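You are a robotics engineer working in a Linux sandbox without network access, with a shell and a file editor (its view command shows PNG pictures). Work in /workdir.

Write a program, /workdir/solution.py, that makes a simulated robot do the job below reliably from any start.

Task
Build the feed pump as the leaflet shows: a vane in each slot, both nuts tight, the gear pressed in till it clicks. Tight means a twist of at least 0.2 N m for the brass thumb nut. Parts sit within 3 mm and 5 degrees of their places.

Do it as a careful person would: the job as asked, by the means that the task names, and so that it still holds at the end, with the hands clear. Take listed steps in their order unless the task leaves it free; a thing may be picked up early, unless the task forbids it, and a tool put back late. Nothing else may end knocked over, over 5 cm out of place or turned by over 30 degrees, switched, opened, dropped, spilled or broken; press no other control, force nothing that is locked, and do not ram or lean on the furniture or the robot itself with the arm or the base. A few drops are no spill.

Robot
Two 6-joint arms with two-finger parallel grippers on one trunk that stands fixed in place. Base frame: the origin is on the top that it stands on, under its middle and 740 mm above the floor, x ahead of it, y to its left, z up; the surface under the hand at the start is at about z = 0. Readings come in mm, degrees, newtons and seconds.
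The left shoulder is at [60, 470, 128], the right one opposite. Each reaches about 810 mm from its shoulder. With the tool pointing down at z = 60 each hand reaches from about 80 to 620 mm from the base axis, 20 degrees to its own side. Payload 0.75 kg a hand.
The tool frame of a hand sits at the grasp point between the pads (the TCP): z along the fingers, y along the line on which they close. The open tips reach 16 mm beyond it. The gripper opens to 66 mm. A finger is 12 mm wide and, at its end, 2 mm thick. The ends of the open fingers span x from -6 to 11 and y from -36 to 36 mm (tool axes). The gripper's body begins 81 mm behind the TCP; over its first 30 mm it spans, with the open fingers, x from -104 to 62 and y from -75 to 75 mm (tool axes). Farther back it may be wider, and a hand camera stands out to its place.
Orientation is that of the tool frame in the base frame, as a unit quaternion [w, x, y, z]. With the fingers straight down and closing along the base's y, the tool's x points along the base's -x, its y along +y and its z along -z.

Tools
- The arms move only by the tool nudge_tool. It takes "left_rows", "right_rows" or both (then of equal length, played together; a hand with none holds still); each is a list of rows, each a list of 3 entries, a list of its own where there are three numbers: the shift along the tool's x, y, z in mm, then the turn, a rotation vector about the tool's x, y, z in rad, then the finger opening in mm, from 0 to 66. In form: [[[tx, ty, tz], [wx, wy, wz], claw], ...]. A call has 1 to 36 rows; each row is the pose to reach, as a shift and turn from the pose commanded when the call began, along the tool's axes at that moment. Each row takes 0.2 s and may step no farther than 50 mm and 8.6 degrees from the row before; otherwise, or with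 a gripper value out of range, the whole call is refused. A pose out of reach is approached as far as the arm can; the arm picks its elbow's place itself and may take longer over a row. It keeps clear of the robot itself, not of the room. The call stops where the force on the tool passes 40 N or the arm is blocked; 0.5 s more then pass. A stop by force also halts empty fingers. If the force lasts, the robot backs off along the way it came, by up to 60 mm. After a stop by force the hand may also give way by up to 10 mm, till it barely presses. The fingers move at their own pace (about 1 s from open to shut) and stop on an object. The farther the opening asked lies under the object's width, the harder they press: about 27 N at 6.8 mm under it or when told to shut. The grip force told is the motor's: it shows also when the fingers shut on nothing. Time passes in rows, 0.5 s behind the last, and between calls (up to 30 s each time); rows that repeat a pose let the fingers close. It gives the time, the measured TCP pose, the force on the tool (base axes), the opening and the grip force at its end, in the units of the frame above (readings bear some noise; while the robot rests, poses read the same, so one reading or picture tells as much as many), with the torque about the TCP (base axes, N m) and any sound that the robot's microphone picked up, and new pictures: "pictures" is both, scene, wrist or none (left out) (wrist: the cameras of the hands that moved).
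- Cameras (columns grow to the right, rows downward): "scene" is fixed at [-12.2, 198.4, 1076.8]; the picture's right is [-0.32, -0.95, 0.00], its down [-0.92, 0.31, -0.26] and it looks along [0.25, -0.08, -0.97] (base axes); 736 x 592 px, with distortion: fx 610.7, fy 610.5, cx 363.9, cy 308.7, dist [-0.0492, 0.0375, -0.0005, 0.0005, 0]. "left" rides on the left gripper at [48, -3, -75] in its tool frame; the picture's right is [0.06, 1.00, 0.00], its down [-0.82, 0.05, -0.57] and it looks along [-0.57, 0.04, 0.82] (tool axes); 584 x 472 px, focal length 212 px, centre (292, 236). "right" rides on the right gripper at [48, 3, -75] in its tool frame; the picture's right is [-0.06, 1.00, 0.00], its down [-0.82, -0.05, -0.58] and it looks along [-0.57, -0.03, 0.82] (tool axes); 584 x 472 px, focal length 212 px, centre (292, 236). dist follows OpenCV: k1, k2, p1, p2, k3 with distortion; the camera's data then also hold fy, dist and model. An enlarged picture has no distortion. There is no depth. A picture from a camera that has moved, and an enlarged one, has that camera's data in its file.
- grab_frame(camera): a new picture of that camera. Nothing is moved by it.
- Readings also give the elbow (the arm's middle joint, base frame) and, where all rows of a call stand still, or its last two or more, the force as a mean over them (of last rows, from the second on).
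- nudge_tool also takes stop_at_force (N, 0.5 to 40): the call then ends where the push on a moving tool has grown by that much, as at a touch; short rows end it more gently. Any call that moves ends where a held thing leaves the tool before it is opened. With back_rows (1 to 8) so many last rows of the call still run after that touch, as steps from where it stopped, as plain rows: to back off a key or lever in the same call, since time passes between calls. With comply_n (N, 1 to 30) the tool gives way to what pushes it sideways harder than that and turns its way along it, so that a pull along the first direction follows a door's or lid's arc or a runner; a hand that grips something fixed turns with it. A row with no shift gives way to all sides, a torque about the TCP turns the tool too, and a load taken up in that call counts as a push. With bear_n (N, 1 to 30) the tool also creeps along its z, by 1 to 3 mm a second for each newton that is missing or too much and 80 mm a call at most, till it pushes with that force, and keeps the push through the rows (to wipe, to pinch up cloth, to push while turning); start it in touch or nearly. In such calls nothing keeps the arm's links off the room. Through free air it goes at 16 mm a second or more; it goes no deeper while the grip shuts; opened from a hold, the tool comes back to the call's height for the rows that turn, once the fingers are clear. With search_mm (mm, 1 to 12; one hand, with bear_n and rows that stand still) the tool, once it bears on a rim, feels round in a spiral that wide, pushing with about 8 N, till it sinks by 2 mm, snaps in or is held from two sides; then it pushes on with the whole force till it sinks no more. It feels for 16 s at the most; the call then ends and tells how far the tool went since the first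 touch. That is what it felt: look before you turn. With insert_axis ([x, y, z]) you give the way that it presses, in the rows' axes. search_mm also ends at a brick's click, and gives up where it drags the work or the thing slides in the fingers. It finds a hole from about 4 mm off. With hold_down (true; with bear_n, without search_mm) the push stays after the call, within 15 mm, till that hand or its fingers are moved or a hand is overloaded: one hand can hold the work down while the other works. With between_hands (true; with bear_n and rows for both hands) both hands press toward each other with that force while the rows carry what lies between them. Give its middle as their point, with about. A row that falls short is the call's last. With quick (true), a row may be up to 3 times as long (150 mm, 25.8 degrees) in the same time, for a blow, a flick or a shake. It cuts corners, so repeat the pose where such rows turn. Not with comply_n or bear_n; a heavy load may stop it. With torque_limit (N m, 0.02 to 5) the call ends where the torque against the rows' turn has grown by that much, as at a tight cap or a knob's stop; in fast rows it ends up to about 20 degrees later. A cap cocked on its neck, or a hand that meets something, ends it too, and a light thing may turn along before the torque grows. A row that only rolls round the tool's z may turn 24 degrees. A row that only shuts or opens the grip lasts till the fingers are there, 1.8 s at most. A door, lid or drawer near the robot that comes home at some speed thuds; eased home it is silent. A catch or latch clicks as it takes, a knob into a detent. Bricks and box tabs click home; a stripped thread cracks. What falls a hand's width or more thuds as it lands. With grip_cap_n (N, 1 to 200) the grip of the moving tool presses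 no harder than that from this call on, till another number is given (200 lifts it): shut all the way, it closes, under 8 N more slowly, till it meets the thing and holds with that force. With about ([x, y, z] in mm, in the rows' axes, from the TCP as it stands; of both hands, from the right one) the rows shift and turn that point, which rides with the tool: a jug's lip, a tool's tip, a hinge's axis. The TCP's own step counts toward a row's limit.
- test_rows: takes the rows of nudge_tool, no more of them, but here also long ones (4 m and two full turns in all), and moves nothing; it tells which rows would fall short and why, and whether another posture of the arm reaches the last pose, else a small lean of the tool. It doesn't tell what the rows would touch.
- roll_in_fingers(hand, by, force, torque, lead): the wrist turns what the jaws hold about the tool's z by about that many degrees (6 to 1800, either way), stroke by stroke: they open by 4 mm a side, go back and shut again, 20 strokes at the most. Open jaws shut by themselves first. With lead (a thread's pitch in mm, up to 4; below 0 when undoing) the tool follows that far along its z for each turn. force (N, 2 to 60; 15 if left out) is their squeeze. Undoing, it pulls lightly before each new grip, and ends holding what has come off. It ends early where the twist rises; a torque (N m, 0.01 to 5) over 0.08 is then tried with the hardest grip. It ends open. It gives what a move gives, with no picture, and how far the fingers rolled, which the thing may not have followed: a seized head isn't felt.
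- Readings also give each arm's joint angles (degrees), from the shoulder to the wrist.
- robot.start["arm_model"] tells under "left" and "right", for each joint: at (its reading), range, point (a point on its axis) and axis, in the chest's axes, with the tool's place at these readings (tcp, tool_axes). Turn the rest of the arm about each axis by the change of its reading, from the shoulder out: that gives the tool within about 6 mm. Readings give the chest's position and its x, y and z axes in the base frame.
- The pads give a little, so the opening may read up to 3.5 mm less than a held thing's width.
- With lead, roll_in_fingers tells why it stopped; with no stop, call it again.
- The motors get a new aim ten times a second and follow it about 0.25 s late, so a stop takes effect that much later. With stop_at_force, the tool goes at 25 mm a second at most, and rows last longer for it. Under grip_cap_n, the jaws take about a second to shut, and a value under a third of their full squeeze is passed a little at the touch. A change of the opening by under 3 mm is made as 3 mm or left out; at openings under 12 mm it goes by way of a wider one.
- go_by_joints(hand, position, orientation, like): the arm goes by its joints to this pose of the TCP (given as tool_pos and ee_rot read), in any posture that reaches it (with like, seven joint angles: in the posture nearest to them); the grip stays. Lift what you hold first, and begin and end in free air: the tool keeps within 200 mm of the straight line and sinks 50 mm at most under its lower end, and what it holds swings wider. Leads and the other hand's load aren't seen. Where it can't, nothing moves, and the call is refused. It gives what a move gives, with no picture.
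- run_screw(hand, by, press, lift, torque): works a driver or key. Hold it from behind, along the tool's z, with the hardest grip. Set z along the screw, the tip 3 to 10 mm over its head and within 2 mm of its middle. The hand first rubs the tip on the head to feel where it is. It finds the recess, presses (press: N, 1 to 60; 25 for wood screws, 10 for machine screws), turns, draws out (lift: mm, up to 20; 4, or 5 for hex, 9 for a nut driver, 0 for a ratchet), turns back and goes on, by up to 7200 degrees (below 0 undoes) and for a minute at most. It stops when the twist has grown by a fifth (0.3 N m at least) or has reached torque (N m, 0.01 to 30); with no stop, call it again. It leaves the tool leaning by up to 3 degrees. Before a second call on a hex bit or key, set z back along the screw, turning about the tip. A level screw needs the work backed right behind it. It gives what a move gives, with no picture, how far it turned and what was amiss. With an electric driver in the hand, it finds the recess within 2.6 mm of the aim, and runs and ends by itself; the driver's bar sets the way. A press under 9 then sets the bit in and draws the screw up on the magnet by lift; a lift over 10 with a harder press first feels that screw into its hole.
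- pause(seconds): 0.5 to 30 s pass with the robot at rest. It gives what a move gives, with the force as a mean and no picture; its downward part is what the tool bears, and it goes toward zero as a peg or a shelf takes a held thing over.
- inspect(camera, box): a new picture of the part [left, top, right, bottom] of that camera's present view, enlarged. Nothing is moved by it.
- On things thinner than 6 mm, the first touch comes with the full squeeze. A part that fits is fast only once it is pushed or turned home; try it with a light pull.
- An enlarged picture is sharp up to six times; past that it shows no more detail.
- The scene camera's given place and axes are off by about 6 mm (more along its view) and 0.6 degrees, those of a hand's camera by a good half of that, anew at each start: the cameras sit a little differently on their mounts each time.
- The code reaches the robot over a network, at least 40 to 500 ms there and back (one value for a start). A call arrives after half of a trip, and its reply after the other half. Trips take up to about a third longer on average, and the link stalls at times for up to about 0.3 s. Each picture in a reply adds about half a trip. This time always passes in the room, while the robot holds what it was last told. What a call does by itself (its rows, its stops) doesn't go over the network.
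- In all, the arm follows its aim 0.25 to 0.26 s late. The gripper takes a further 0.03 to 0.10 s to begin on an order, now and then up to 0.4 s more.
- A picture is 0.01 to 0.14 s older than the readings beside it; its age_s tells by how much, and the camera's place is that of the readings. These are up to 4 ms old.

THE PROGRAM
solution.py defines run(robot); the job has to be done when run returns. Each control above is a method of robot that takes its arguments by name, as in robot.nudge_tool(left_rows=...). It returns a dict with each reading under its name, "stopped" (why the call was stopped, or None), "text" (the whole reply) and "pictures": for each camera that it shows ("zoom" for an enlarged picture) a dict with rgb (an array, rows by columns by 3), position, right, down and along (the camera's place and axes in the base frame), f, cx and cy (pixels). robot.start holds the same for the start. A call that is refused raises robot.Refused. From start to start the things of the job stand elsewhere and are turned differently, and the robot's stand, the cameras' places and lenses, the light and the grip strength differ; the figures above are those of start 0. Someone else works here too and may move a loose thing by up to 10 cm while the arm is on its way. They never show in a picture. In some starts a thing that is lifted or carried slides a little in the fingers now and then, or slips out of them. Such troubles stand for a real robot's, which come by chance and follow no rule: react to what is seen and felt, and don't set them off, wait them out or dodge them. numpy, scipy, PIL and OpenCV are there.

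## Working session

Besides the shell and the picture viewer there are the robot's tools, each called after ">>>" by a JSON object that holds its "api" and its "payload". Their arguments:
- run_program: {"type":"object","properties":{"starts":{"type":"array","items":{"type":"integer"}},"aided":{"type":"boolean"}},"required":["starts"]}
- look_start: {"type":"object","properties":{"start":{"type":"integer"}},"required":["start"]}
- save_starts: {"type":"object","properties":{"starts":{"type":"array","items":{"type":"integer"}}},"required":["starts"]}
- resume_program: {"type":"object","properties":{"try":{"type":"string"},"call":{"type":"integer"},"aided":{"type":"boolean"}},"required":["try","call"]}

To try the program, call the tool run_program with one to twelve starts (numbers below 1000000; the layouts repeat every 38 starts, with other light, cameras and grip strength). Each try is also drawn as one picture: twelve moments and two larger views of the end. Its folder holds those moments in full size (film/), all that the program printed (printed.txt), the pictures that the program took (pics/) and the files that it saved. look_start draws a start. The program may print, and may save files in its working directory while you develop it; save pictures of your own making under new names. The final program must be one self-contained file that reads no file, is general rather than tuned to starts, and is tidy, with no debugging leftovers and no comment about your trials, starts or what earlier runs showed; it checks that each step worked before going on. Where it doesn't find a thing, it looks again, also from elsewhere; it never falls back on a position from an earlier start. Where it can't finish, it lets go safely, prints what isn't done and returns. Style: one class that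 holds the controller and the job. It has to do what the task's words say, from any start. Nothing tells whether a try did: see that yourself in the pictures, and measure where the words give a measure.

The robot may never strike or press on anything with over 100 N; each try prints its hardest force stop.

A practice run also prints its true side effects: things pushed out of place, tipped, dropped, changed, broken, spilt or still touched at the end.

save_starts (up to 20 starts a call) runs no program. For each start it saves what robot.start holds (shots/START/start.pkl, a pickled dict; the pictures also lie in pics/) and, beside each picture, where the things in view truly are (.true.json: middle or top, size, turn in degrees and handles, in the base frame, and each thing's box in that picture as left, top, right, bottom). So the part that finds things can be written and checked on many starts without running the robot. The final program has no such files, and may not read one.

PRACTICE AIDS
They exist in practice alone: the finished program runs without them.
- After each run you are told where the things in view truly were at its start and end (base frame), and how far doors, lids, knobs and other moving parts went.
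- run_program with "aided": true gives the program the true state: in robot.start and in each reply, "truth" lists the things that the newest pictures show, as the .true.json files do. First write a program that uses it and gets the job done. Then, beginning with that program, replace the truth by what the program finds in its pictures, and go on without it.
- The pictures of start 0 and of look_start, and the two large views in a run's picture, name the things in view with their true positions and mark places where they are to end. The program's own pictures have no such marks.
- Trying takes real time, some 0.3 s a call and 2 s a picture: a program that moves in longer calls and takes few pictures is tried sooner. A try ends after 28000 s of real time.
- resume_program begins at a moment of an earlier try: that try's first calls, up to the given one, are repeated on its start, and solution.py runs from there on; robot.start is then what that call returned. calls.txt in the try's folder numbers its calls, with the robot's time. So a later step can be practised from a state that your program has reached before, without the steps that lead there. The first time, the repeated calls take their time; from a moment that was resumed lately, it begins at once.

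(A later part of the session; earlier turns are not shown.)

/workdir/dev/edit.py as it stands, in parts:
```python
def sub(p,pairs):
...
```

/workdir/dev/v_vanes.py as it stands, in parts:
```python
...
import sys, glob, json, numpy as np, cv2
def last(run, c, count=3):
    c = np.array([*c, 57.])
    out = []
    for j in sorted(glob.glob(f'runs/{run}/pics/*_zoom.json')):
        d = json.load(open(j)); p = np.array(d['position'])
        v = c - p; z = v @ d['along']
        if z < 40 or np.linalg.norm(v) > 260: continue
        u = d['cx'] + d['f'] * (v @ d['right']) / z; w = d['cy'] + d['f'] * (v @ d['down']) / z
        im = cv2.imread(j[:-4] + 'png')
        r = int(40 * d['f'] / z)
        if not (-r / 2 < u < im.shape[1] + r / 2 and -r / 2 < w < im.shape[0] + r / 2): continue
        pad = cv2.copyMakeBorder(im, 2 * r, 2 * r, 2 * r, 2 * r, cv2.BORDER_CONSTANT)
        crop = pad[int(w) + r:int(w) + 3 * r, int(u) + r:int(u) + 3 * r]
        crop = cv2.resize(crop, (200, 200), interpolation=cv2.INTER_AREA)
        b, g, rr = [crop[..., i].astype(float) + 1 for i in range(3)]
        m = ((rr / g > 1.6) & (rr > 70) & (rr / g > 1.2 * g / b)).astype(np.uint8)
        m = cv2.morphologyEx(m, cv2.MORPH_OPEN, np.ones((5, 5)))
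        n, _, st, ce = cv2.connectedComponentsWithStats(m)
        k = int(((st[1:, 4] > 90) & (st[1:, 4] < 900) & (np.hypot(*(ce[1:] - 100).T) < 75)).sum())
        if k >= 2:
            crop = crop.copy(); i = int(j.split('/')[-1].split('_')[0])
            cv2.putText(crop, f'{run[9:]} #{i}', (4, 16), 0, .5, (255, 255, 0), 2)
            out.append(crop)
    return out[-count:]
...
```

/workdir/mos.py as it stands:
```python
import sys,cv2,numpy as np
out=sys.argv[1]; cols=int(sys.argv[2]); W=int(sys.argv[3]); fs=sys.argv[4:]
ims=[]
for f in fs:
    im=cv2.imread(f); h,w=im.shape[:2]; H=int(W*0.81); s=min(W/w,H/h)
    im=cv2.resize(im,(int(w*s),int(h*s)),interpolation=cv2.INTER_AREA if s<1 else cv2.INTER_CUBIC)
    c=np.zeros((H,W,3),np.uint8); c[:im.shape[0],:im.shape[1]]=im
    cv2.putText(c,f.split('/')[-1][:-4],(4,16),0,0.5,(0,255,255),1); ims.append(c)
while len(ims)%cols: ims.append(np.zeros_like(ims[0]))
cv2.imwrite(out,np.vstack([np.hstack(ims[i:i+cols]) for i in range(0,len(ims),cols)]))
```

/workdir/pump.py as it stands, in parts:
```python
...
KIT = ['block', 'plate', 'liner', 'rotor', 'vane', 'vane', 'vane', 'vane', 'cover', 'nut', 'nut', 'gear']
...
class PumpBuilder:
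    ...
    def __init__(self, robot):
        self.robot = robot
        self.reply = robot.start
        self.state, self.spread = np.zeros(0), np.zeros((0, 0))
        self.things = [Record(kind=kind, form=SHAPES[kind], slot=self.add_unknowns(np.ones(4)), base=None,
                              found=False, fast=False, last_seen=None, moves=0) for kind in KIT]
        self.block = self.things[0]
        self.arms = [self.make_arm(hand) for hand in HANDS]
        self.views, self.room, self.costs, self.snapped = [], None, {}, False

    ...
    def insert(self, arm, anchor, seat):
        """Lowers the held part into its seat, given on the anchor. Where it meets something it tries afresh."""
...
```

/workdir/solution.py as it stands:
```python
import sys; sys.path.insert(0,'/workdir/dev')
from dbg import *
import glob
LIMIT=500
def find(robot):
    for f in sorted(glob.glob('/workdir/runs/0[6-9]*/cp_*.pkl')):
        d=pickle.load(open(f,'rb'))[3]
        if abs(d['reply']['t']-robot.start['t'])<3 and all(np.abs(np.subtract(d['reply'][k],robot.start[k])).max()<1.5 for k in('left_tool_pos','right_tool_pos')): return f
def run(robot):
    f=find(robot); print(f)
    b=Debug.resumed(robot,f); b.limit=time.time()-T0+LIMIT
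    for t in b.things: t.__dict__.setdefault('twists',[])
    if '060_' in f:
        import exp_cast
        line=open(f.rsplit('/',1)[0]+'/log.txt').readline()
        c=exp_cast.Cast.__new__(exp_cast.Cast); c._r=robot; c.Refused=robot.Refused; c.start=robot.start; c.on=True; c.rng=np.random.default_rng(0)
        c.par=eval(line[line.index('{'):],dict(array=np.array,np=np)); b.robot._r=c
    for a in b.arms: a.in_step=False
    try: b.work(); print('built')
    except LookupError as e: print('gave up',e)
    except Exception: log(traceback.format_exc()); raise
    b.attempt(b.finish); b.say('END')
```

```bash
cd /workdir; python - <<'EOF'
import sys; sys.path.insert(0,'dev')
from edit import sub
sub('src/c_arm.py',[("last_seen=None, moves=0) for kind in KIT]","last_seen=None, moves=0, turned=0, twists=[]) for kind in KIT]")])
EOF
bash dev/build.sh; diff -r src_final2 src; python dev/names.py pump dbg | grep -v -E "top|unused local"; awk 'length>120' pump.py; cp pump.py solution.py; rm -rf src_final3; cp -r src src_final3; python -c "import solution; print('imports')"; md5sum solution.py
```

```text
diff -r src_final2/c_arm.py src/c_arm.py
52c52
<                               found=False, fast=False, last_seen=None, moves=0, turned=0) for kind in KIT]
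---
>                               found=False, fast=False, last_seen=None, moves=0, turned=0, twists=[]) for kind in KIT]
diff -r src_final2/e_plan.py src/e_plan.py
26,27c26
<     @staticmethod
<     def grasp_poses(kind, T, for_seat):
---
>     def grasp_poses(self, kind, T, for_seat):
31c30,31
<         is only to be moved may be taken as far from its middle as its weight allows.
---
>         is only to be moved may be taken as far from its middle as its weight allows. By a shoulder, where few
>         headings are open, a part that lies on its side may be taken obliquely.
40c40,41
<             sides = QUARTERS if abs(T[2, 2]) < .2 else BOTH_WAYS
---
>             cramped = min(self.bearing(arm, T[:3, 3])[1] for arm in self.arms) < 150
>             sides = ALL_ROUND if cramped else QUARTERS if abs(T[2, 2]) < .2 else BOTH_WAYS
128c129
<         There are none for a part that is held by its ends.
---
>         There are none for a part that is held obliquely or by its ends.
131c132
<         return [turn for turn in turns if -44.5 * DEG < pick.lean + turn < 52.5 * DEG and abs(pick.grip[1, 2]) < .5]
---
>         return [turn for turn in turns if -44.5 * DEG < pick.lean + turn < 52.5 * DEG and abs(pick.grip[1, 2]) < .3]
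diff -r src_final2/f_job.py src/f_job.py
219c219,220
<         thing.base, thing.form, thing.found, thing.turned = self.block, SHAPES[thing.kind], True, 0
---
>         thing.base, thing.form, thing.found = self.block, SHAPES[thing.kind], True
>         thing.turned, thing.twists = 0, []
295c296
<     def run_down(self, arm, nut, grasp):
---
>     def run_down(self, arm, nut, yaw):
298a300
>         A wring may drag the block, so that is sighted anew.
300c302,304
<         twists = []
---
>         def centre():
>             self.settle(arm, self.nut_grasp(nut, yaw), (0, 0, TIP[2]), (.8, 1.5, 1.5 * DEG), 4, False)
> 
302c306
<             self.settle(arm, grasp, (0, 0, TIP[2]), (.8, 1.5, 1.5 * DEG), 4, False)
---
>             centre()
304,306c308,310
<                 self.settle(arm, grasp, (0, 0, TIP[2]), (.8, 1.5, 1.5 * DEG), 4, False)
<                 twists.append(self.wring(arm))
<                 if max(twists) > .3 or sum(twist > .19 for twist in twists) > 4:
---
>                 centre()
>                 nut.twists.append(self.wring(arm))
>                 if max(nut.twists) > .3 or sum(twist > .19 for twist in nut.twists) > 4:
307a312,313
>                 self.unsettle(self.block, 1, 1 * DEG)
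>                 self.sight(arm, self.block)
322c328
<             tight = self.lower(arm, grasp, 7, 2.5) and self.run_down(arm, nut, grasp)
---
>             tight = self.lower(arm, grasp, 7, 2.5) and self.run_down(arm, nut, yaw)
imports
8cfc53afd952b926981d246b48ecbde3  solution.py
```

>>> {"api": "run_program", "payload": {"starts": [309,310,311,312,313,314,315,316,317,318,319,320]}}

```text
start 309: the program ran to its end; ended at 1260 s after 739 calls; force stops 0; side effects: none; picture: runs/066_start309/film.png
truly, at the start (base frame, mm): feed pump block middle [300.0, 171.0, 41.0], turned -92.0 degrees; bronze wear plate middle [411.0, 383.0, 15.0], turned -110.0 degrees; pump liner middle [121.0, 266.0, 10.0], turned 131.0 degrees; pump rotor middle [407.0, 179.0, 20.0], turned -34.0 degrees; pump vane middle [339.0, -192.0, 10.0], turned -140.0 degrees; pump vane middle [299.0, -105.0, 3.0], turned 80.0 degrees; pump vane middle [446.0, 127.0, 10.0], turned 58.0 degrees; pump vane middle [231.0, 99.0, 10.0], turned -102.0 degrees; pump cover middle [84.0, 155.0, 5.0], turned -164.0 degrees; brass thumb nut middle [79.0, 37.0, 8.0], turned 142.0 degrees; brass thumb nut middle [197.0, 45.0, 8.0], turned -130.0 degrees; drive gear middle [187.0, 147.0, 21.0], turned 77.0 degrees; vane rack middle [260.0, -61.0, 6.0], turned -79.0 degrees; shaft rack middle [370.0, -50.0, 13.0], turned -90.0 degrees; plate rest middle [411.0, 383.0, 6.0], turned -110.0 degrees; leaflet middle [605.0, 91.0, 133.0], turned -92.0 degrees
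truly, at the end (base frame, mm): feed pump block middle [301.0, 170.0, 41.0], turned -93.0 degrees; bronze wear plate middle [302.0, 170.0, 35.0], turned -94.0 degrees; pump liner middle [301.0, 170.0, 47.0], turned 87.0 degrees; pump rotor middle [302.0, 173.0, 37.0], turned -3.0 degrees; pump vane middle [303.0, 189.0, 47.0], turned 87.0 degrees; pump cover middle [302.0, 170.0, 62.0], turned -93.0 degrees; brass thumb nut middle [304.0, 207.0, 74.0], turned 6.0 degrees; brass thumb nut middle [299.0, 133.0, 74.0], turned -171.0 degrees; drive gear middle [302.0, 173.0, 64.0], turned 66.0 degrees; sooty nozzle middle [275.0, -650.0, 121.0], turned -90.0 degrees; scrap tray middle [275.0, -465.0, 13.0], turned -90.0 degrees; plate rest middle [411.0, 383.0, 6.0], turned -110.0 degrees; leaflet middle [569.0, -650.0, 133.0], turned -90.0 degrees; new nozzle middle [275.0, -800.0, 27.0], turned -90.0 degrees
Setback: the vane slipped out
Setback: the cover is not where it was
The pump is built.

start 310: the program ran to its end; ended at 1208 s after 693 calls; force stops 0; side effects: none; picture: runs/066_start310/film.png
truly, at the start (base frame, mm): feed pump block middle [295.0, 111.0, 41.0], turned 180.0 degrees; bronze wear plate middle [454.0, 214.0, 15.0], turned -99.0 degrees; pump liner middle [79.0, 106.0, 10.0], turned 78.0 degrees; pump rotor middle [268.0, -325.0, 20.0], turned 71.0 degrees; pump vane middle [420.0, 52.0, 10.0], turned -75.0 degrees; pump vane middle [285.0, 23.0, 10.0], turned 19.0 degrees; pump vane middle [47.0, -131.0, 10.0], turned -98.0 degrees; pump vane middle [161.0, -81.0, 10.0], turned 98.0 degrees; pump cover middle [244.0, 243.0, 5.0], turned -93.0 degrees; brass thumb nut middle [326.0, -2.0, 8.0], turned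 -144.0 degrees; brass thumb nut middle [119.0, -59.0, 8.0], turned 123.0 degrees; drive gear middle [469.0, 105.0, 21.0], turned 169.0 degrees; shaft rack middle [370.0, -150.0, 13.0], turned -90.0 degrees; vane rack middle [290.0, -150.0, 6.0], turned -90.0 degrees; plate rest middle [454.0, 214.0, 6.0], turned -99.0 degrees; leaflet middle [624.0, 36.0, 133.0], turned -91.0 degrees
truly, at the end (base frame, mm): feed pump block middle [295.0, 111.0, 41.0], turned 180.0 degrees; bronze wear plate middle [296.0, 110.0, 35.0], turned 179.0 degrees; pump liner middle [295.0, 111.0, 47.0], turned -1.0 degrees; pump vane middle [299.0, 125.0, 47.0], turned -91.0 degrees; pump vane middle [298.0, 95.0, 47.0], turned -91.0 degrees; pump cover middle [296.0, 110.0, 62.0], turned 180.0 degrees; brass thumb nut middle [258.0, 111.0, 74.0], turned 136.0 degrees; brass thumb nut middle [332.0, 111.0, 74.0], turned 174.0 degrees; drive gear middle [298.0, 110.0, 64.0], turned -160.0 degrees; scrap tray middle [275.0, -565.0, 13.0], turned -90.0 degrees; vane rack middle [290.0, -150.0, 6.0], turned -90.0 degrees; shaft rack middle [370.0, -150.0, 13.0], turned -90.0 degrees
Setback: the nut is not where it was
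The pump is built.

start 311: the program ran to its end; ended at 1114 s after 626 calls; force stops 0; side effects: none; picture: runs/066_start311/film.png
truly, at the start (base frame, mm): feed pump block middle [190.0, 48.0, 41.0], turned 177.0 degrees; bronze wear plate middle [372.0, 298.0, 15.0], turned -117.0 degrees; pump liner middle [260.0, 158.0, 10.0], turned 1.0 degrees; pump rotor middle [159.0, -123.0, 20.0], turned 41.0 degrees; pump vane middle [422.0, -134.0, 10.0], turned 67.0 degrees; pump vane middle [432.0, 22.0, 10.0], turned -62.0 degrees; pump vane middle [114.0, -199.0, 10.0], turned -37.0 degrees; pump vane middle [315.0, -26.0, 10.0], turned -92.0 degrees; pump cover middle [247.0, 336.0, 5.0], turned 43.0 degrees; brass thumb nut middle [118.0, 173.0, 8.0], turned 58.0 degrees; brass thumb nut middle [433.0, -259.0, 8.0], turned -14.0 degrees; drive gear middle [227.0, -139.0, 21.0], turned 71.0 degrees; shaft rack middle [370.0, -150.0, 13.0], turned -90.0 degrees; vane rack middle [290.0, -150.0, 6.0], turned -90.0 degrees; leaflet middle [589.0, 42.0, 133.0], turned -95.0 degrees; plate rest middle [372.0, 298.0, 6.0], turned -117.0 degrees
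truly, at the end (base frame, mm): feed pump block middle [190.0, 48.0, 41.0], turned 177.0 degrees; bronze wear plate middle [190.0, 48.0, 35.0], turned 177.0 degrees; pump liner middle [189.0, 47.0, 47.0], turned -4.0 degrees; pump vane middle [207.0, 47.0, 47.0], turned -6.0 degrees; pump vane middle [194.0, 65.0, 47.0], turned 85.0 degrees; pump vane middle [192.0, 33.0, 47.0], turned -95.0 degrees; pump cover middle [189.0, 48.0, 62.0], turned 176.0 degrees; brass thumb nut middle [227.0, 45.0, 74.0], turned -2.0 degrees; brass thumb nut middle [153.0, 50.0, 74.0], turned -31.0 degrees; drive gear middle [192.0, 48.0, 64.0], turned 39.0 degrees; scrap tray middle [275.0, -565.0, 13.0], turned -90.0 degrees; vane rack middle [290.0, -150.0, 6.0], turned -90.0 degrees; shaft rack middle [370.0, -150.0, 13.0], turned -90.0 degrees; plate rest middle [372.0, 298.0, 6.0], turned -117.0 degrees
The pump is built.

start 312: the program ran to its end; ended at 1207 s after 690 calls; force stops 0; side effects: none; picture: runs/066_start312/film.png
truly, at the start (base frame, mm): feed pump block middle [317.0, -42.0, 41.0], turned -91.0 degrees; bronze wear plate middle [425.0, 56.0, 15.0], turned -89.0 degrees; pump liner middle [282.0, 161.0, 10.0], turned 118.0 degrees; pump rotor middle [176.0, 17.0, 20.0], turned 180.0 degrees; pump vane middle [244.0, -42.0, 10.0], turned 143.0 degrees; pump vane middle [141.0, -320.0, 10.0], turned 147.0 degrees; pump vane middle [191.0, -58.0, 10.0], turned -146.0 degrees; pump vane middle [220.0, -192.0, 10.0], turned 18.0 degrees; pump cover middle [122.0, 214.0, 5.0], turned -154.0 degrees; brass thumb nut middle [119.0, 74.0, 8.0], turned -148.0 degrees; brass thumb nut middle [383.0, -152.0, 8.0], turned -89.0 degrees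; drive gear middle [320.0, -380.0, 21.0], turned 23.0 degrees; shaft rack middle [370.0, -250.0, 13.0], turned -90.0 degrees; vane rack middle [290.0, -250.0, 6.0], turned -90.0 degrees; plate rest middle [425.0, 56.0, 6.0], turned -89.0 degrees; leaflet middle [614.0, -121.0, 133.0], turned -97.0 degrees
truly, at the end (base frame, mm): feed pump block middle [317.0, -41.0, 41.0], turned -91.0 degrees; bronze wear plate middle [317.0, -41.0, 35.0], turned -91.0 degrees; pump liner middle [318.0, -41.0, 47.0], turned -91.0 degrees; pump vane middle [333.0, -39.0, 47.0], turned -1.0 degrees; pump vane middle [317.0, -55.0, 47.0], turned 89.0 degrees; pump cover middle [318.0, -42.0, 62.0], turned -91.0 degrees; brass thumb nut middle [318.0, -4.0, 74.0], turned -139.0 degrees; brass thumb nut middle [316.0, -78.0, 74.0], turned -112.0 degrees; drive gear middle [317.0, -39.0, 64.0], turned 51.0 degrees; vane rack middle [290.0, -250.0, 6.0], turned -90.0 degrees; shaft rack middle [370.0, -250.0, 13.0], turned -90.0 degrees; scrap tray middle [275.0, -665.0, 13.0], turned -90.0 degrees; sooty nozzle middle [275.0, -850.0, 121.0], turned -90.0 degrees
The pump is built.

start 313: the program ran to its end; ended at 1434 s after 755 calls; force stops 0; side effects: none; picture: runs/066_start313/film.png
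truly, at the start (base frame, mm): feed pump block middle [258.0, 495.0, 41.0], turned 38.0 degrees; bronze wear plate middle [411.0, 447.0, 15.0], turned -64.0 degrees; pump liner middle [62.0, 280.0, 10.0], turned 79.0 degrees; pump rotor middle [416.0, -63.0, 20.0], turned 26.0 degrees; pump vane middle [310.0, 222.0, 10.0], turned -90.0 degrees; pump vane middle [225.0, -87.0, 10.0], turned -120.0 degrees; pump vane middle [407.0, 203.0, 10.0], turned -54.0 degrees; pump vane middle [198.0, 144.0, 10.0], turned -9.0 degrees; pump cover middle [216.0, 289.0, 5.0], turned 51.0 degrees; brass thumb nut middle [66.0, 77.0, 8.0], turned 138.0 degrees; brass thumb nut middle [390.0, 353.0, 8.0], turned -38.0 degrees; drive gear middle [459.0, 61.0, 21.0], turned -56.0 degrees; leaflet middle [569.0, -550.0, 133.0], turned -90.0 degrees; scrap tray middle [275.0, -365.0, 13.0], turned -90.0 degrees; new nozzle middle [275.0, -700.0, 27.0], turned -90.0 degrees; plate rest middle [411.0, 447.0, 6.0], turned -64.0 degrees
truly, at the end (base frame, mm): feed pump block middle [258.0, 495.0, 41.0], turned 38.0 degrees; bronze wear plate middle [258.0, 495.0, 35.0], turned 38.0 degrees; pump liner middle [258.0, 495.0, 47.0], turned -142.0 degrees; pump rotor middle [256.0, 493.0, 37.0], turned -54.0 degrees; pump vane middle [243.0, 484.0, 47.0], turned 37.0 degrees; pump vane middle [247.0, 505.0, 47.0], turned 126.0 degrees; pump vane middle [265.0, 481.0, 47.0], turned -54.0 degrees; pump cover middle [258.0, 495.0, 62.0], turned 38.0 degrees; brass thumb nut middle [287.0, 518.0, 74.0], turned 124.0 degrees; brass thumb nut middle [229.0, 472.0, 74.0], turned -20.0 degrees; drive gear middle [256.0, 493.0, 64.0], turned -16.0 degrees; sooty nozzle middle [275.0, -550.0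, 121.0], turned -90.0 degrees; scrap tray middle [275.0, -365.0, 13.0], turned -90.0 degrees; leaflet middle [569.0, -550.0, 133.0], turned -90.0 degrees; plate rest middle [411.0, 447.0, 6.0], turned -64.0 degrees; new nozzle middle [275.0, -700.0, 27.0], turned -90.0 degrees
Setback: the rotor slipped out
Setback: the rotor is not where it was
The pump is built.

start 314: the program ran to its end; ended at 1558 s after 783 calls; force stops 0; side effects: none; picture: runs/066_start314/film.png
truly, at the start (base frame, mm): feed pump block middle [287.0, -30.0, 41.0], turned 106.0 degrees; bronze wear plate middle [402.0, 172.0, 15.0], turned -91.0 degrees; pump liner middle [295.0, 170.0, 10.0], turned -67.0 degrees; pump rotor middle [126.0, -33.0, 20.0], turned 148.0 degrees; pump vane middle [422.0, -230.0, 10.0], turned 6.0 degrees; pump vane middle [399.0, -57.0, 10.0], turned 156.0 degrees; pump vane middle [206.0, -134.0, 10.0], turned 146.0 degrees; pump vane middle [164.0, -270.0, 10.0], turned -82.0 degrees; pump cover middle [67.0, 182.0, 5.0], turned -26.0 degrees; brass thumb nut middle [203.0, 116.0, 8.0], turned -18.0 degrees; brass thumb nut middle [281.0, -415.0, 8.0], turned -19.0 degrees; drive gear middle [417.0, 52.0, 21.0], turned 69.0 degrees; shaft rack middle [370.0, -250.0, 13.0], turned -90.0 degrees; vane rack middle [290.0, -250.0, 6.0], turned -90.0 degrees; plate rest middle [402.0, 172.0, 6.0], turned -91.0 degrees; leaflet middle [603.0, -47.0, 133.0], turned -103.0 degrees
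truly, at the end (base frame, mm): feed pump block middle [287.0, -30.0, 41.0], turned 105.0 degrees; bronze wear plate middle [287.0, -30.0, 35.0], turned 105.0 degrees; pump liner middle [287.0, -31.0, 47.0], turned -75.0 degrees; pump vane middle [272.0, -38.0, 47.0], turned -164.0 degrees; pump vane middle [303.0, -29.0, 47.0], turned -165.0 degrees; pump cover middle [287.0, -30.0, 62.0], turned 105.0 degrees; brass thumb nut middle [278.0, 5.0, 74.0], turned -43.0 degrees; brass thumb nut middle [297.0, -66.0, 74.0], turned -137.0 degrees; drive gear middle [288.0, -33.0, 64.0], turned 43.0 degrees; vane rack middle [290.0, -250.0, 6.0], turned -90.0 degrees; shaft rack middle [370.0, -250.0, 13.0], turned -90.0 degrees; scrap tray middle [275.0, -665.0, 13.0], turned -90.0 degrees
Setback: the nut slipped out
Setback: the nut slipped out
The pump is built.

start 315: the program ran to its end; ended at 1350 s after 717 calls; force stops 0; side effects: none; picture: runs/066_start315/film.png
truly, at the start (base frame, mm): feed pump block middle [319.0, 36.0, 41.0], turned -81.0 degrees; bronze wear plate middle [304.0, 255.0, 15.0], turned -109.0 degrees; pump liner middle [152.0, 22.0, 10.0], turned -68.0 degrees; pump rotor middle [467.0, -203.0, 20.0], turned 20.0 degrees; pump vane middle [167.0, -131.0, 10.0], turned 105.0 degrees; pump vane middle [437.0, -70.0, 10.0], turned 52.0 degrees; pump vane middle [392.0, -28.0, 10.0], turned 53.0 degrees; pump vane middle [226.0, -216.0, 10.0], turned 37.0 degrees; pump cover middle [117.0, 238.0, 5.0], turned 109.0 degrees; brass thumb nut middle [202.0, 141.0, 8.0], turned 111.0 degrees; brass thumb nut middle [57.0, -86.0, 8.0], turned -130.0 degrees; drive gear middle [388.0, -327.0, 21.0], turned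 -177.0 degrees; shaft rack middle [370.0, -150.0, 13.0], turned -90.0 degrees; vane rack middle [290.0, -150.0, 6.0], turned -90.0 degrees; plate rest middle [304.0, 255.0, 6.0], turned -109.0 degrees; leaflet middle [594.0, 58.0, 133.0], turned -92.0 degrees
truly, at the end (base frame, mm): feed pump block middle [319.0, 36.0, 41.0], turned -82.0 degrees; bronze wear plate middle [319.0, 36.0, 35.0], turned -82.0 degrees; pump liner middle [318.0, 36.0, 47.0], turned -82.0 degrees; pump rotor middle [318.0, 39.0, 37.0], turned 9.0 degrees; pump vane middle [316.0, 53.0, 47.0], turned 101.0 degrees; pump vane middle [333.0, 41.0, 47.0], turned -172.0 degrees; pump cover middle [319.0, 35.0, 62.0], turned -83.0 degrees; brass thumb nut middle [314.0, 72.0, 74.0], turned 79.0 degrees; brass thumb nut middle [324.0, -1.0, 74.0], turned 123.0 degrees; drive gear middle [318.0, 39.0, 64.0], turned -148.0 degrees; scrap tray middle [275.0, -565.0, 13.0], turned -90.0 degrees; vane rack middle [290.0, -150.0, 6.0], turned -90.0 degrees; shaft rack middle [370.0, -150.0, 13.0], turned -90.0 degrees
The pump is built.

start 316: the program ran to its end; ended at 1074 s after 602 calls; force stops 0; side effects: none; picture: runs/066_start316/film.png
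truly, at the start (base frame, mm): feed pump block middle [301.0, 25.0, 41.0], turned -84.0 degrees; bronze wear plate middle [402.0, 268.0, 15.0], turned -69.0 degrees; pump liner middle [117.0, 131.0, 10.0], turned -180.0 degrees; pump rotor middle [194.0, -187.0, 20.0], turned 172.0 degrees; pump vane middle [400.0, -36.0, 10.0], turned -33.0 degrees; pump vane middle [421.0, 57.0, 10.0], turned -145.0 degrees; pump vane middle [347.0, 130.0, 10.0], turned -1.0 degrees; pump vane middle [221.0, 20.0, 10.0], turned 42.0 degrees; pump cover middle [266.0, 314.0, 5.0], turned 74.0 degrees; brass thumb nut middle [292.0, 226.0, 8.0], turned 108.0 degrees; brass thumb nut middle [366.0, -287.0, 8.0], turned -112.0 degrees; drive gear middle [442.0, -263.0, 21.0], turned 179.0 degrees; shaft rack middle [370.0, -150.0, 13.0], turned -90.0 degrees; vane rack middle [290.0, -150.0, 6.0], turned -90.0 degrees; plate rest middle [402.0, 268.0, 6.0], turned -69.0 degrees; leaflet middle [588.0, 47.0, 133.0], turned -85.0 degrees
truly, at the end (base frame, mm): feed pump block middle [301.0, 26.0, 41.0], turned -84.0 degrees; bronze wear plate middle [301.0, 25.0, 35.0], turned -84.0 degrees; pump liner middle [301.0, 26.0, 47.0], turned 96.0 degrees; pump vane middle [284.0, 27.0, 47.0], turned 7.0 degrees; pump vane middle [315.0, 30.0, 47.0], turned 6.0 degrees; pump vane middle [302.0, 13.0, 47.0], turned -85.0 degrees; pump cover middle [301.0, 26.0, 62.0], turned -85.0 degrees; brass thumb nut middle [297.0, 62.0, 74.0], turned 62.0 degrees; brass thumb nut middle [305.0, -11.0, 74.0], turned -102.0 degrees; drive gear middle [301.0, 29.0, 64.0], turned -151.0 degrees; scrap tray middle [275.0, -565.0, 13.0], turned -90.0 degrees; vane rack middle [290.0, -150.0, 6.0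], turned -90.0 degrees; shaft rack middle [370.0, -150.0, 13.0], turned -90.0 degrees
The pump is built.

start 317: the program ran to its end; ended at 1468 s after 847 calls; force stops 0; side effects: none; picture: runs/066_start317/film.png
truly, at the start (base frame, mm): feed pump block middle [167.0, 219.0, 41.0], turned 164.0 degrees; bronze wear plate middle [428.0, 86.0, 15.0], turned -84.0 degrees; pump liner middle [186.0, -51.0, 10.0], turned -23.0 degrees; pump rotor middle [197.0, -275.0, 20.0], turned -104.0 degrees; pump vane middle [272.0, -351.0, 10.0], turned 92.0 degrees; pump vane middle [276.0, -85.0, 10.0], turned -108.0 degrees; pump vane middle [327.0, -77.0, 10.0], turned 77.0 degrees; pump vane middle [380.0, -76.0, 10.0], turned 101.0 degrees; pump cover middle [238.0, 83.0, 5.0], turned -135.0 degrees; brass thumb nut middle [275.0, -25.0, 8.0], turned 112.0 degrees; brass thumb nut middle [319.0, -120.0, 8.0], turned -142.0 degrees; drive gear middle [88.0, -75.0, 21.0], turned -53.0 degrees; shaft rack middle [370.0, -250.0, 13.0], turned -90.0 degrees; plate rest middle [428.0, 86.0, 6.0], turned -84.0 degrees; vane rack middle [290.0, -250.0, 6.0], turned -90.0 degrees; leaflet middle [622.0, -55.0, 133.0], turned -91.0 degrees
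truly, at the end (base frame, mm): feed pump block middle [168.0, 220.0, 41.0], turned 163.0 degrees; bronze wear plate middle [168.0, 220.0, 35.0], turned 163.0 degrees; pump liner middle [168.0, 219.0, 47.0], turned -17.0 degrees; pump vane middle [176.0, 233.0, 47.0], turned -107.0 degrees; pump vane middle [157.0, 223.0, 47.0], turned -17.0 degrees; pump cover middle [168.0, 219.0, 62.0], turned 163.0 degrees; brass thumb nut middle [132.0, 231.0, 74.0], turned 57.0 degrees; brass thumb nut middle [203.0, 209.0, 74.0], turned -152.0 degrees; drive gear middle [171.0, 218.0, 64.0], turned -37.0 degrees; vane rack middle [290.0, -250.0, 6.0], turned -90.0 degrees; shaft rack middle [370.0, -251.0, 13.0], turned -90.0 degrees; scrap tray middle [275.0, -665.0, 13.0], turned -90.0 degrees; sooty nozzle middle [275.0, -850.0, 121.0], turned -90.0 degrees
Setback: the rotor slipped out
The pump is built.

start 318: the program ran to its end; ended at 1010 s after 602 calls; force stops 0; side effects: none; picture: runs/066_start318/film.png
truly, at the start (base frame, mm): feed pump block middle [257.0, 171.0, 41.0], turned -20.0 degrees; bronze wear plate middle [414.0, 324.0, 15.0], turned -85.0 degrees; pump liner middle [86.0, 303.0, 10.0], turned 55.0 degrees; pump rotor middle [397.0, 163.0, 20.0], turned 24.0 degrees; pump vane middle [236.0, -184.0, 10.0], turned 139.0 degrees; pump vane middle [319.0, 259.0, 10.0], turned 53.0 degrees; pump vane middle [180.0, 73.0, 10.0], turned 148.0 degrees; pump vane middle [371.0, 49.0, 10.0], turned 108.0 degrees; pump cover middle [241.0, 334.0, 5.0], turned 38.0 degrees; brass thumb nut middle [194.0, -112.0, 8.0], turned -154.0 degrees; brass thumb nut middle [125.0, 168.0, 8.0], turned -68.0 degrees; drive gear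 middle [221.0, 21.0, 21.0], turned 17.0 degrees; scrap tray middle [275.0, -465.0, 13.0], turned -90.0 degrees; leaflet middle [569.0, -650.0, 133.0], turned -90.0 degrees; plate rest middle [414.0, 324.0, 6.0], turned -85.0 degrees; leaflet middle [615.0, 125.0, 133.0], turned -74.0 degrees
truly, at the end (base frame, mm): feed pump block middle [257.0, 171.0, 41.0], turned -20.0 degrees; bronze wear plate middle [257.0, 171.0, 35.0], turned -20.0 degrees; pump liner middle [257.0, 170.0, 47.0], turned 160.0 degrees; pump rotor middle [255.0, 172.0, 37.0], turned -19.0 degrees; pump vane middle [250.0, 157.0, 47.0], turned 71.0 degrees; pump vane middle [240.0, 177.0, 47.0], turned 161.0 degrees; pump vane middle [269.0, 167.0, 47.0], turned 161.0 degrees; pump cover middle [258.0, 171.0, 62.0], turned -20.0 degrees; brass thumb nut middle [222.0, 183.0, 74.0], turned -135.0 degrees; brass thumb nut middle [292.0, 158.0, 74.0], turned -130.0 degrees; drive gear middle [255.0, 172.0, 64.0], turned 30.0 degrees; sooty nozzle middle [275.0, -650.0, 121.0], turned -90.0 degrees; scrap tray middle [275.0, -465.0, 13.0], turned -90.0 degrees; leaflet middle [569.0, -650.0, 133.0], turned -90.0 degrees; plate rest middle [414.0, 325.0, 6.0], turned -85.0 degrees; new nozzle middle [275.0, -800.0, 27.0], turned -90.0 degrees
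The pump is built.

start 319: the program ran to its end; ended at 1597 s after 833 calls; force stops 0; side effects: none; picture: runs/066_start319/film.png
truly, at the start (base frame, mm): feed pump block middle [228.0, 163.0, 41.0], turned -179.0 degrees; bronze wear plate middle [389.0, 231.0, 15.0], turned -66.0 degrees; pump liner middle [242.0, 282.0, 10.0], turned 142.0 degrees; pump rotor middle [96.0, -67.0, 20.0], turned 57.0 degrees; pump vane middle [155.0, -40.0, 10.0], turned 119.0 degrees; pump vane middle [345.0, 51.0, 10.0], turned 96.0 degrees; pump vane middle [334.0, -46.0, 10.0], turned 91.0 degrees; pump vane middle [241.0, -6.0, 10.0], turned 89.0 degrees; pump cover middle [96.0, 84.0, 5.0], turned -83.0 degrees; brass thumb nut middle [224.0, 35.0, 8.0], turned -35.0 degrees; brass thumb nut middle [338.0, -259.0, 8.0], turned -105.0 degrees; drive gear middle [444.0, -118.0, 21.0], turned -109.0 degrees; plate rest middle [389.0, 231.0, 6.0], turned -66.0 degrees; shaft rack middle [370.0, -150.0, 13.0], turned -90.0 degrees; vane rack middle [290.0, -150.0, 6.0], turned -90.0 degrees; leaflet middle [606.0, 9.0, 133.0], turned -93.0 degrees
truly, at the end (base frame, mm): feed pump block middle [228.0, 164.0, 41.0], turned -179.0 degrees; bronze wear plate middle [228.0, 164.0, 35.0], turned -179.0 degrees; pump liner middle [228.0, 164.0, 47.0], turned -179.0 degrees; pump vane middle [246.0, 165.0, 47.0], turned -180.0 degrees; pump vane middle [216.0, 165.0, 47.0], turned 0.0 degrees; pump cover middle [228.0, 164.0, 62.0], turned -179.0 degrees; brass thumb nut middle [265.0, 165.0, 74.0], turned -110.0 degrees; brass thumb nut middle [191.0, 164.0, 74.0], turned -77.0 degrees; drive gear middle [231.0, 165.0, 64.0], turned -168.0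 degrees; scrap tray middle [275.0, -565.0, 13.0], turned -90.0 degrees; vane rack middle [290.0, -150.0, 6.0], turned -90.0 degrees; shaft rack middle [370.0, -150.0, 13.0], turned -90.0 degrees
Setback: the nut is not where it was
The pump is built.

start 320: the program ran to its end; ended at 1176 s after 752 calls; force stops 0; side effects: none; picture: runs/066_start320/film.png
truly, at the start (base frame, mm): feed pump block middle [268.0, 207.0, 41.0], turned -104.0 degrees; bronze wear plate middle [386.0, 426.0, 15.0], turned -95.0 degrees; pump liner middle [419.0, 152.0, 10.0], turned 123.0 degrees; pump rotor middle [55.0, 108.0, 20.0], turned 100.0 degrees; pump vane middle [191.0, 228.0, 10.0], turned 85.0 degrees; pump vane middle [398.0, 315.0, 10.0], turned -129.0 degrees; pump vane middle [426.0, 3.0, 10.0], turned 55.0 degrees; pump cover middle [268.0, 419.0, 5.0], turned 96.0 degrees; brass thumb nut middle [238.0, -147.0, 8.0], turned 157.0 degrees; brass thumb nut middle [498.0, -46.0, 8.0], turned -44.0 degrees; drive gear middle [184.0, 20.0, 21.0], turned 142.0 degrees; sooty nozzle middle [275.0, -600.0, 121.0], turned -90.0 degrees; scrap tray middle [275.0, -415.0, 13.0], turned -90.0 degrees; leaflet middle [569.0, -600.0, 133.0], turned -90.0 degrees; plate rest middle [386.0, 426.0, 6.0], turned -95.0 degrees; new nozzle middle [275.0, -750.0, 27.0], turned -90.0 degrees
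truly, at the end (base frame, mm): feed pump block middle [267.0, 207.0, 41.0], turned -104.0 degrees; bronze wear plate middle [267.0, 207.0, 35.0], turned -104.0 degrees; pump liner middle [267.0, 207.0, 47.0], turned 76.0 degrees; pump vane middle [283.0, 206.0, 47.0], turned 165.0 degrees; pump vane middle [253.0, 213.0, 47.0], turned 166.0 degrees; pump vane middle [272.0, 224.0, 47.0], turned -104.0 degrees; pump cover middle [267.0, 207.0, 62.0], turned -104.0 degrees; brass thumb nut middle [276.0, 242.0, 74.0], turned 145.0 degrees; brass thumb nut middle [258.0, 171.0, 74.0], turned -60.0 degrees; drive gear middle [268.0, 209.0, 64.0], turned 125.0 degrees; sooty nozzle middle [275.0, -600.0, 121.0], turned -90.0 degrees; scrap tray middle [275.0, -415.0, 13.0], turned -90.0 degrees; plate rest middle [386.0, 426.0, 6.0], turned -95.0 degrees; leaflet middle [569.0, -600.0, 133.0], turned -90.0 degrees; new nozzle middle [275.0, -750.0, 27.0], turned -90.0 degrees
The pump is built.
```

```bash
cd /workdir; sed -i 's/def last(run, c, count=3)/def last(run, c, count=2)/; s/(rr \/ g > 1.6) & (rr > 70)/(rr \/ g > 1.5) \& (rr > 60)/' dev/v_vanes.py; python dev/v_vanes.py vanes066.png 066_start309:300,171 066_start310:295,111 066_start311:190,48 066_start312:317,-42 066_start313:258,495 066_start314:287,-30 066_start315:319,36 066_start316:301,25 066_start317:167,219 066_start318:257,171 066_start319:228,163 066_start320:268,207 && python mos.py ends066.png 4 400 $(for n in $(seq 309 320); do ls runs/066_start$n/film/11_*; done) && echo ok
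```

```text
ok
```

View /workdir/vanes066.png

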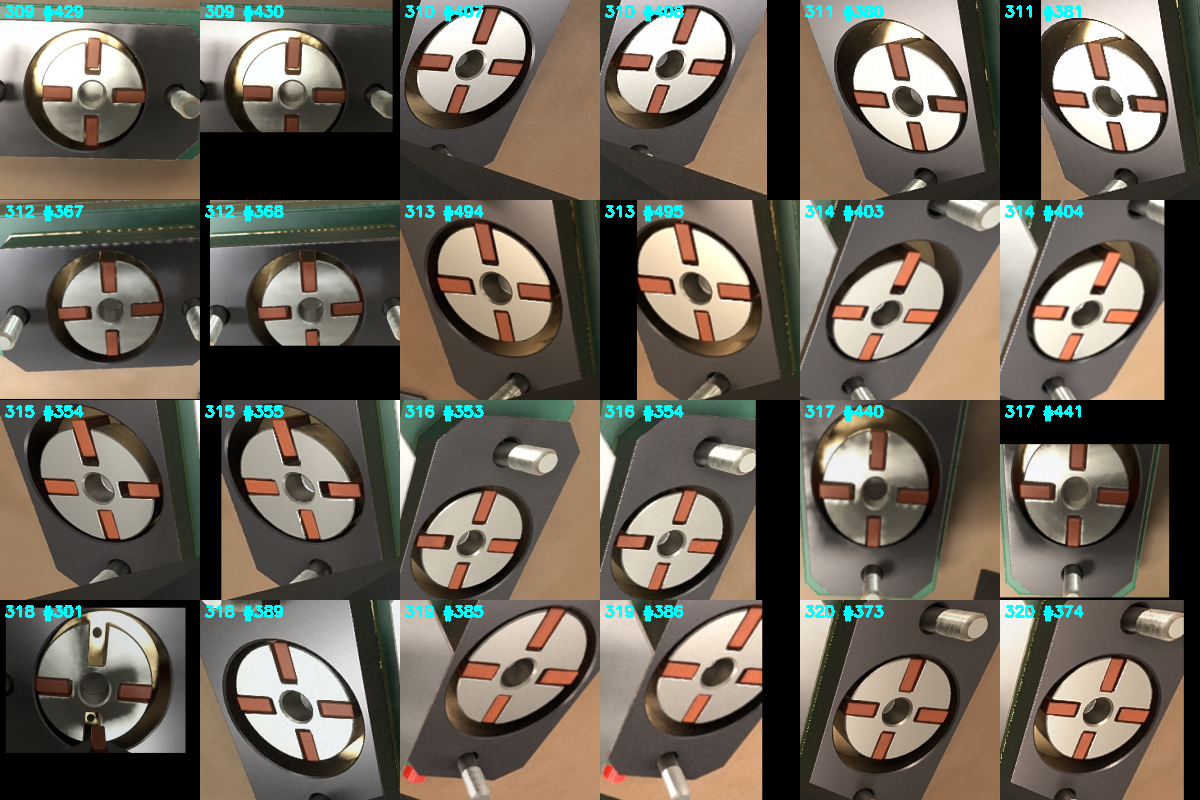

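View /workdir/ends066.png

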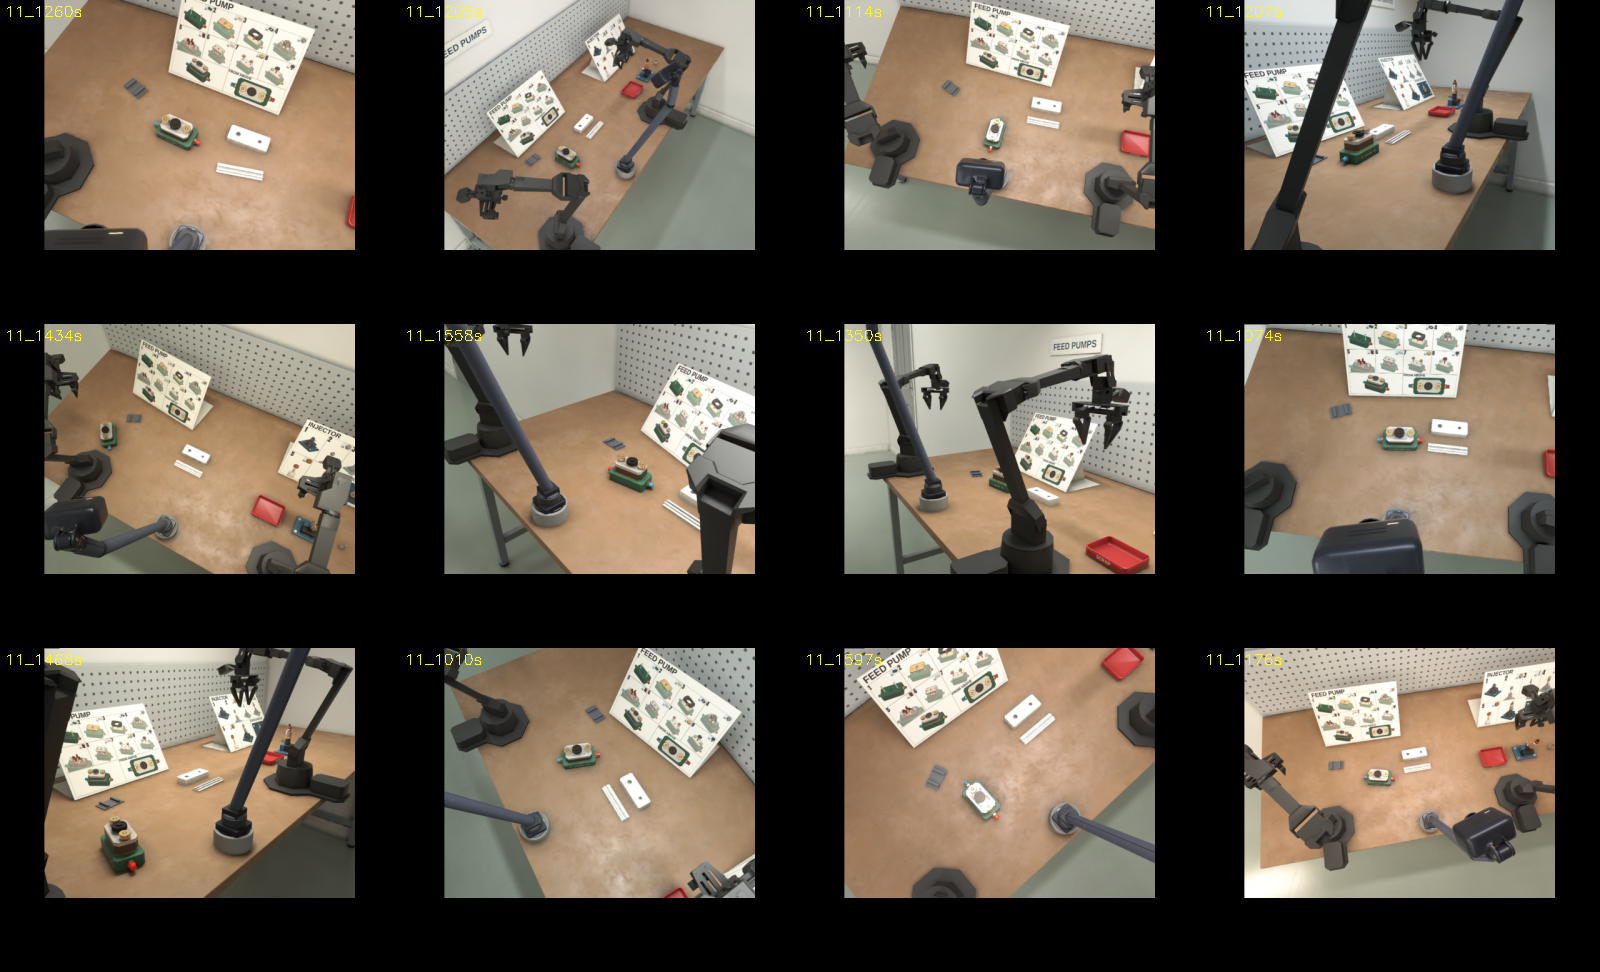

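```bash
cd /workdir; md5sum solution.py runs/066_start309/solution.py; grep -c "^class " solution.py; grep -n -i -E "open\(|truth|pickle|debug|trial|start [0-9]|layout|imwrite" solution.py; grep -n "print(" solution.py; cat runs/066_start3*/printed.txt | sort | uniq -c
```

```text
8cfc53afd952b926981d246b48ecbde3  solution.py
8cfc53afd952b926981d246b48ecbde3  runs/066_start309/solution.py
1
1970:            print(f'Setback: {trouble}')
2000:            print('The pump is built.')
2002:            print(f'Giving up, as {failure}. Not done: ' + ', '.join(step[0] for step in self.steps_left()))
      1 Setback: the cover is not where it was
      2 Setback: the nut is not where it was
      2 Setback: the nut slipped out
      1 Setback: the rotor is not where it was
      2 Setback: the rotor slipped out
      1 Setback: the vane slipped out
     12 The pump is built.
```

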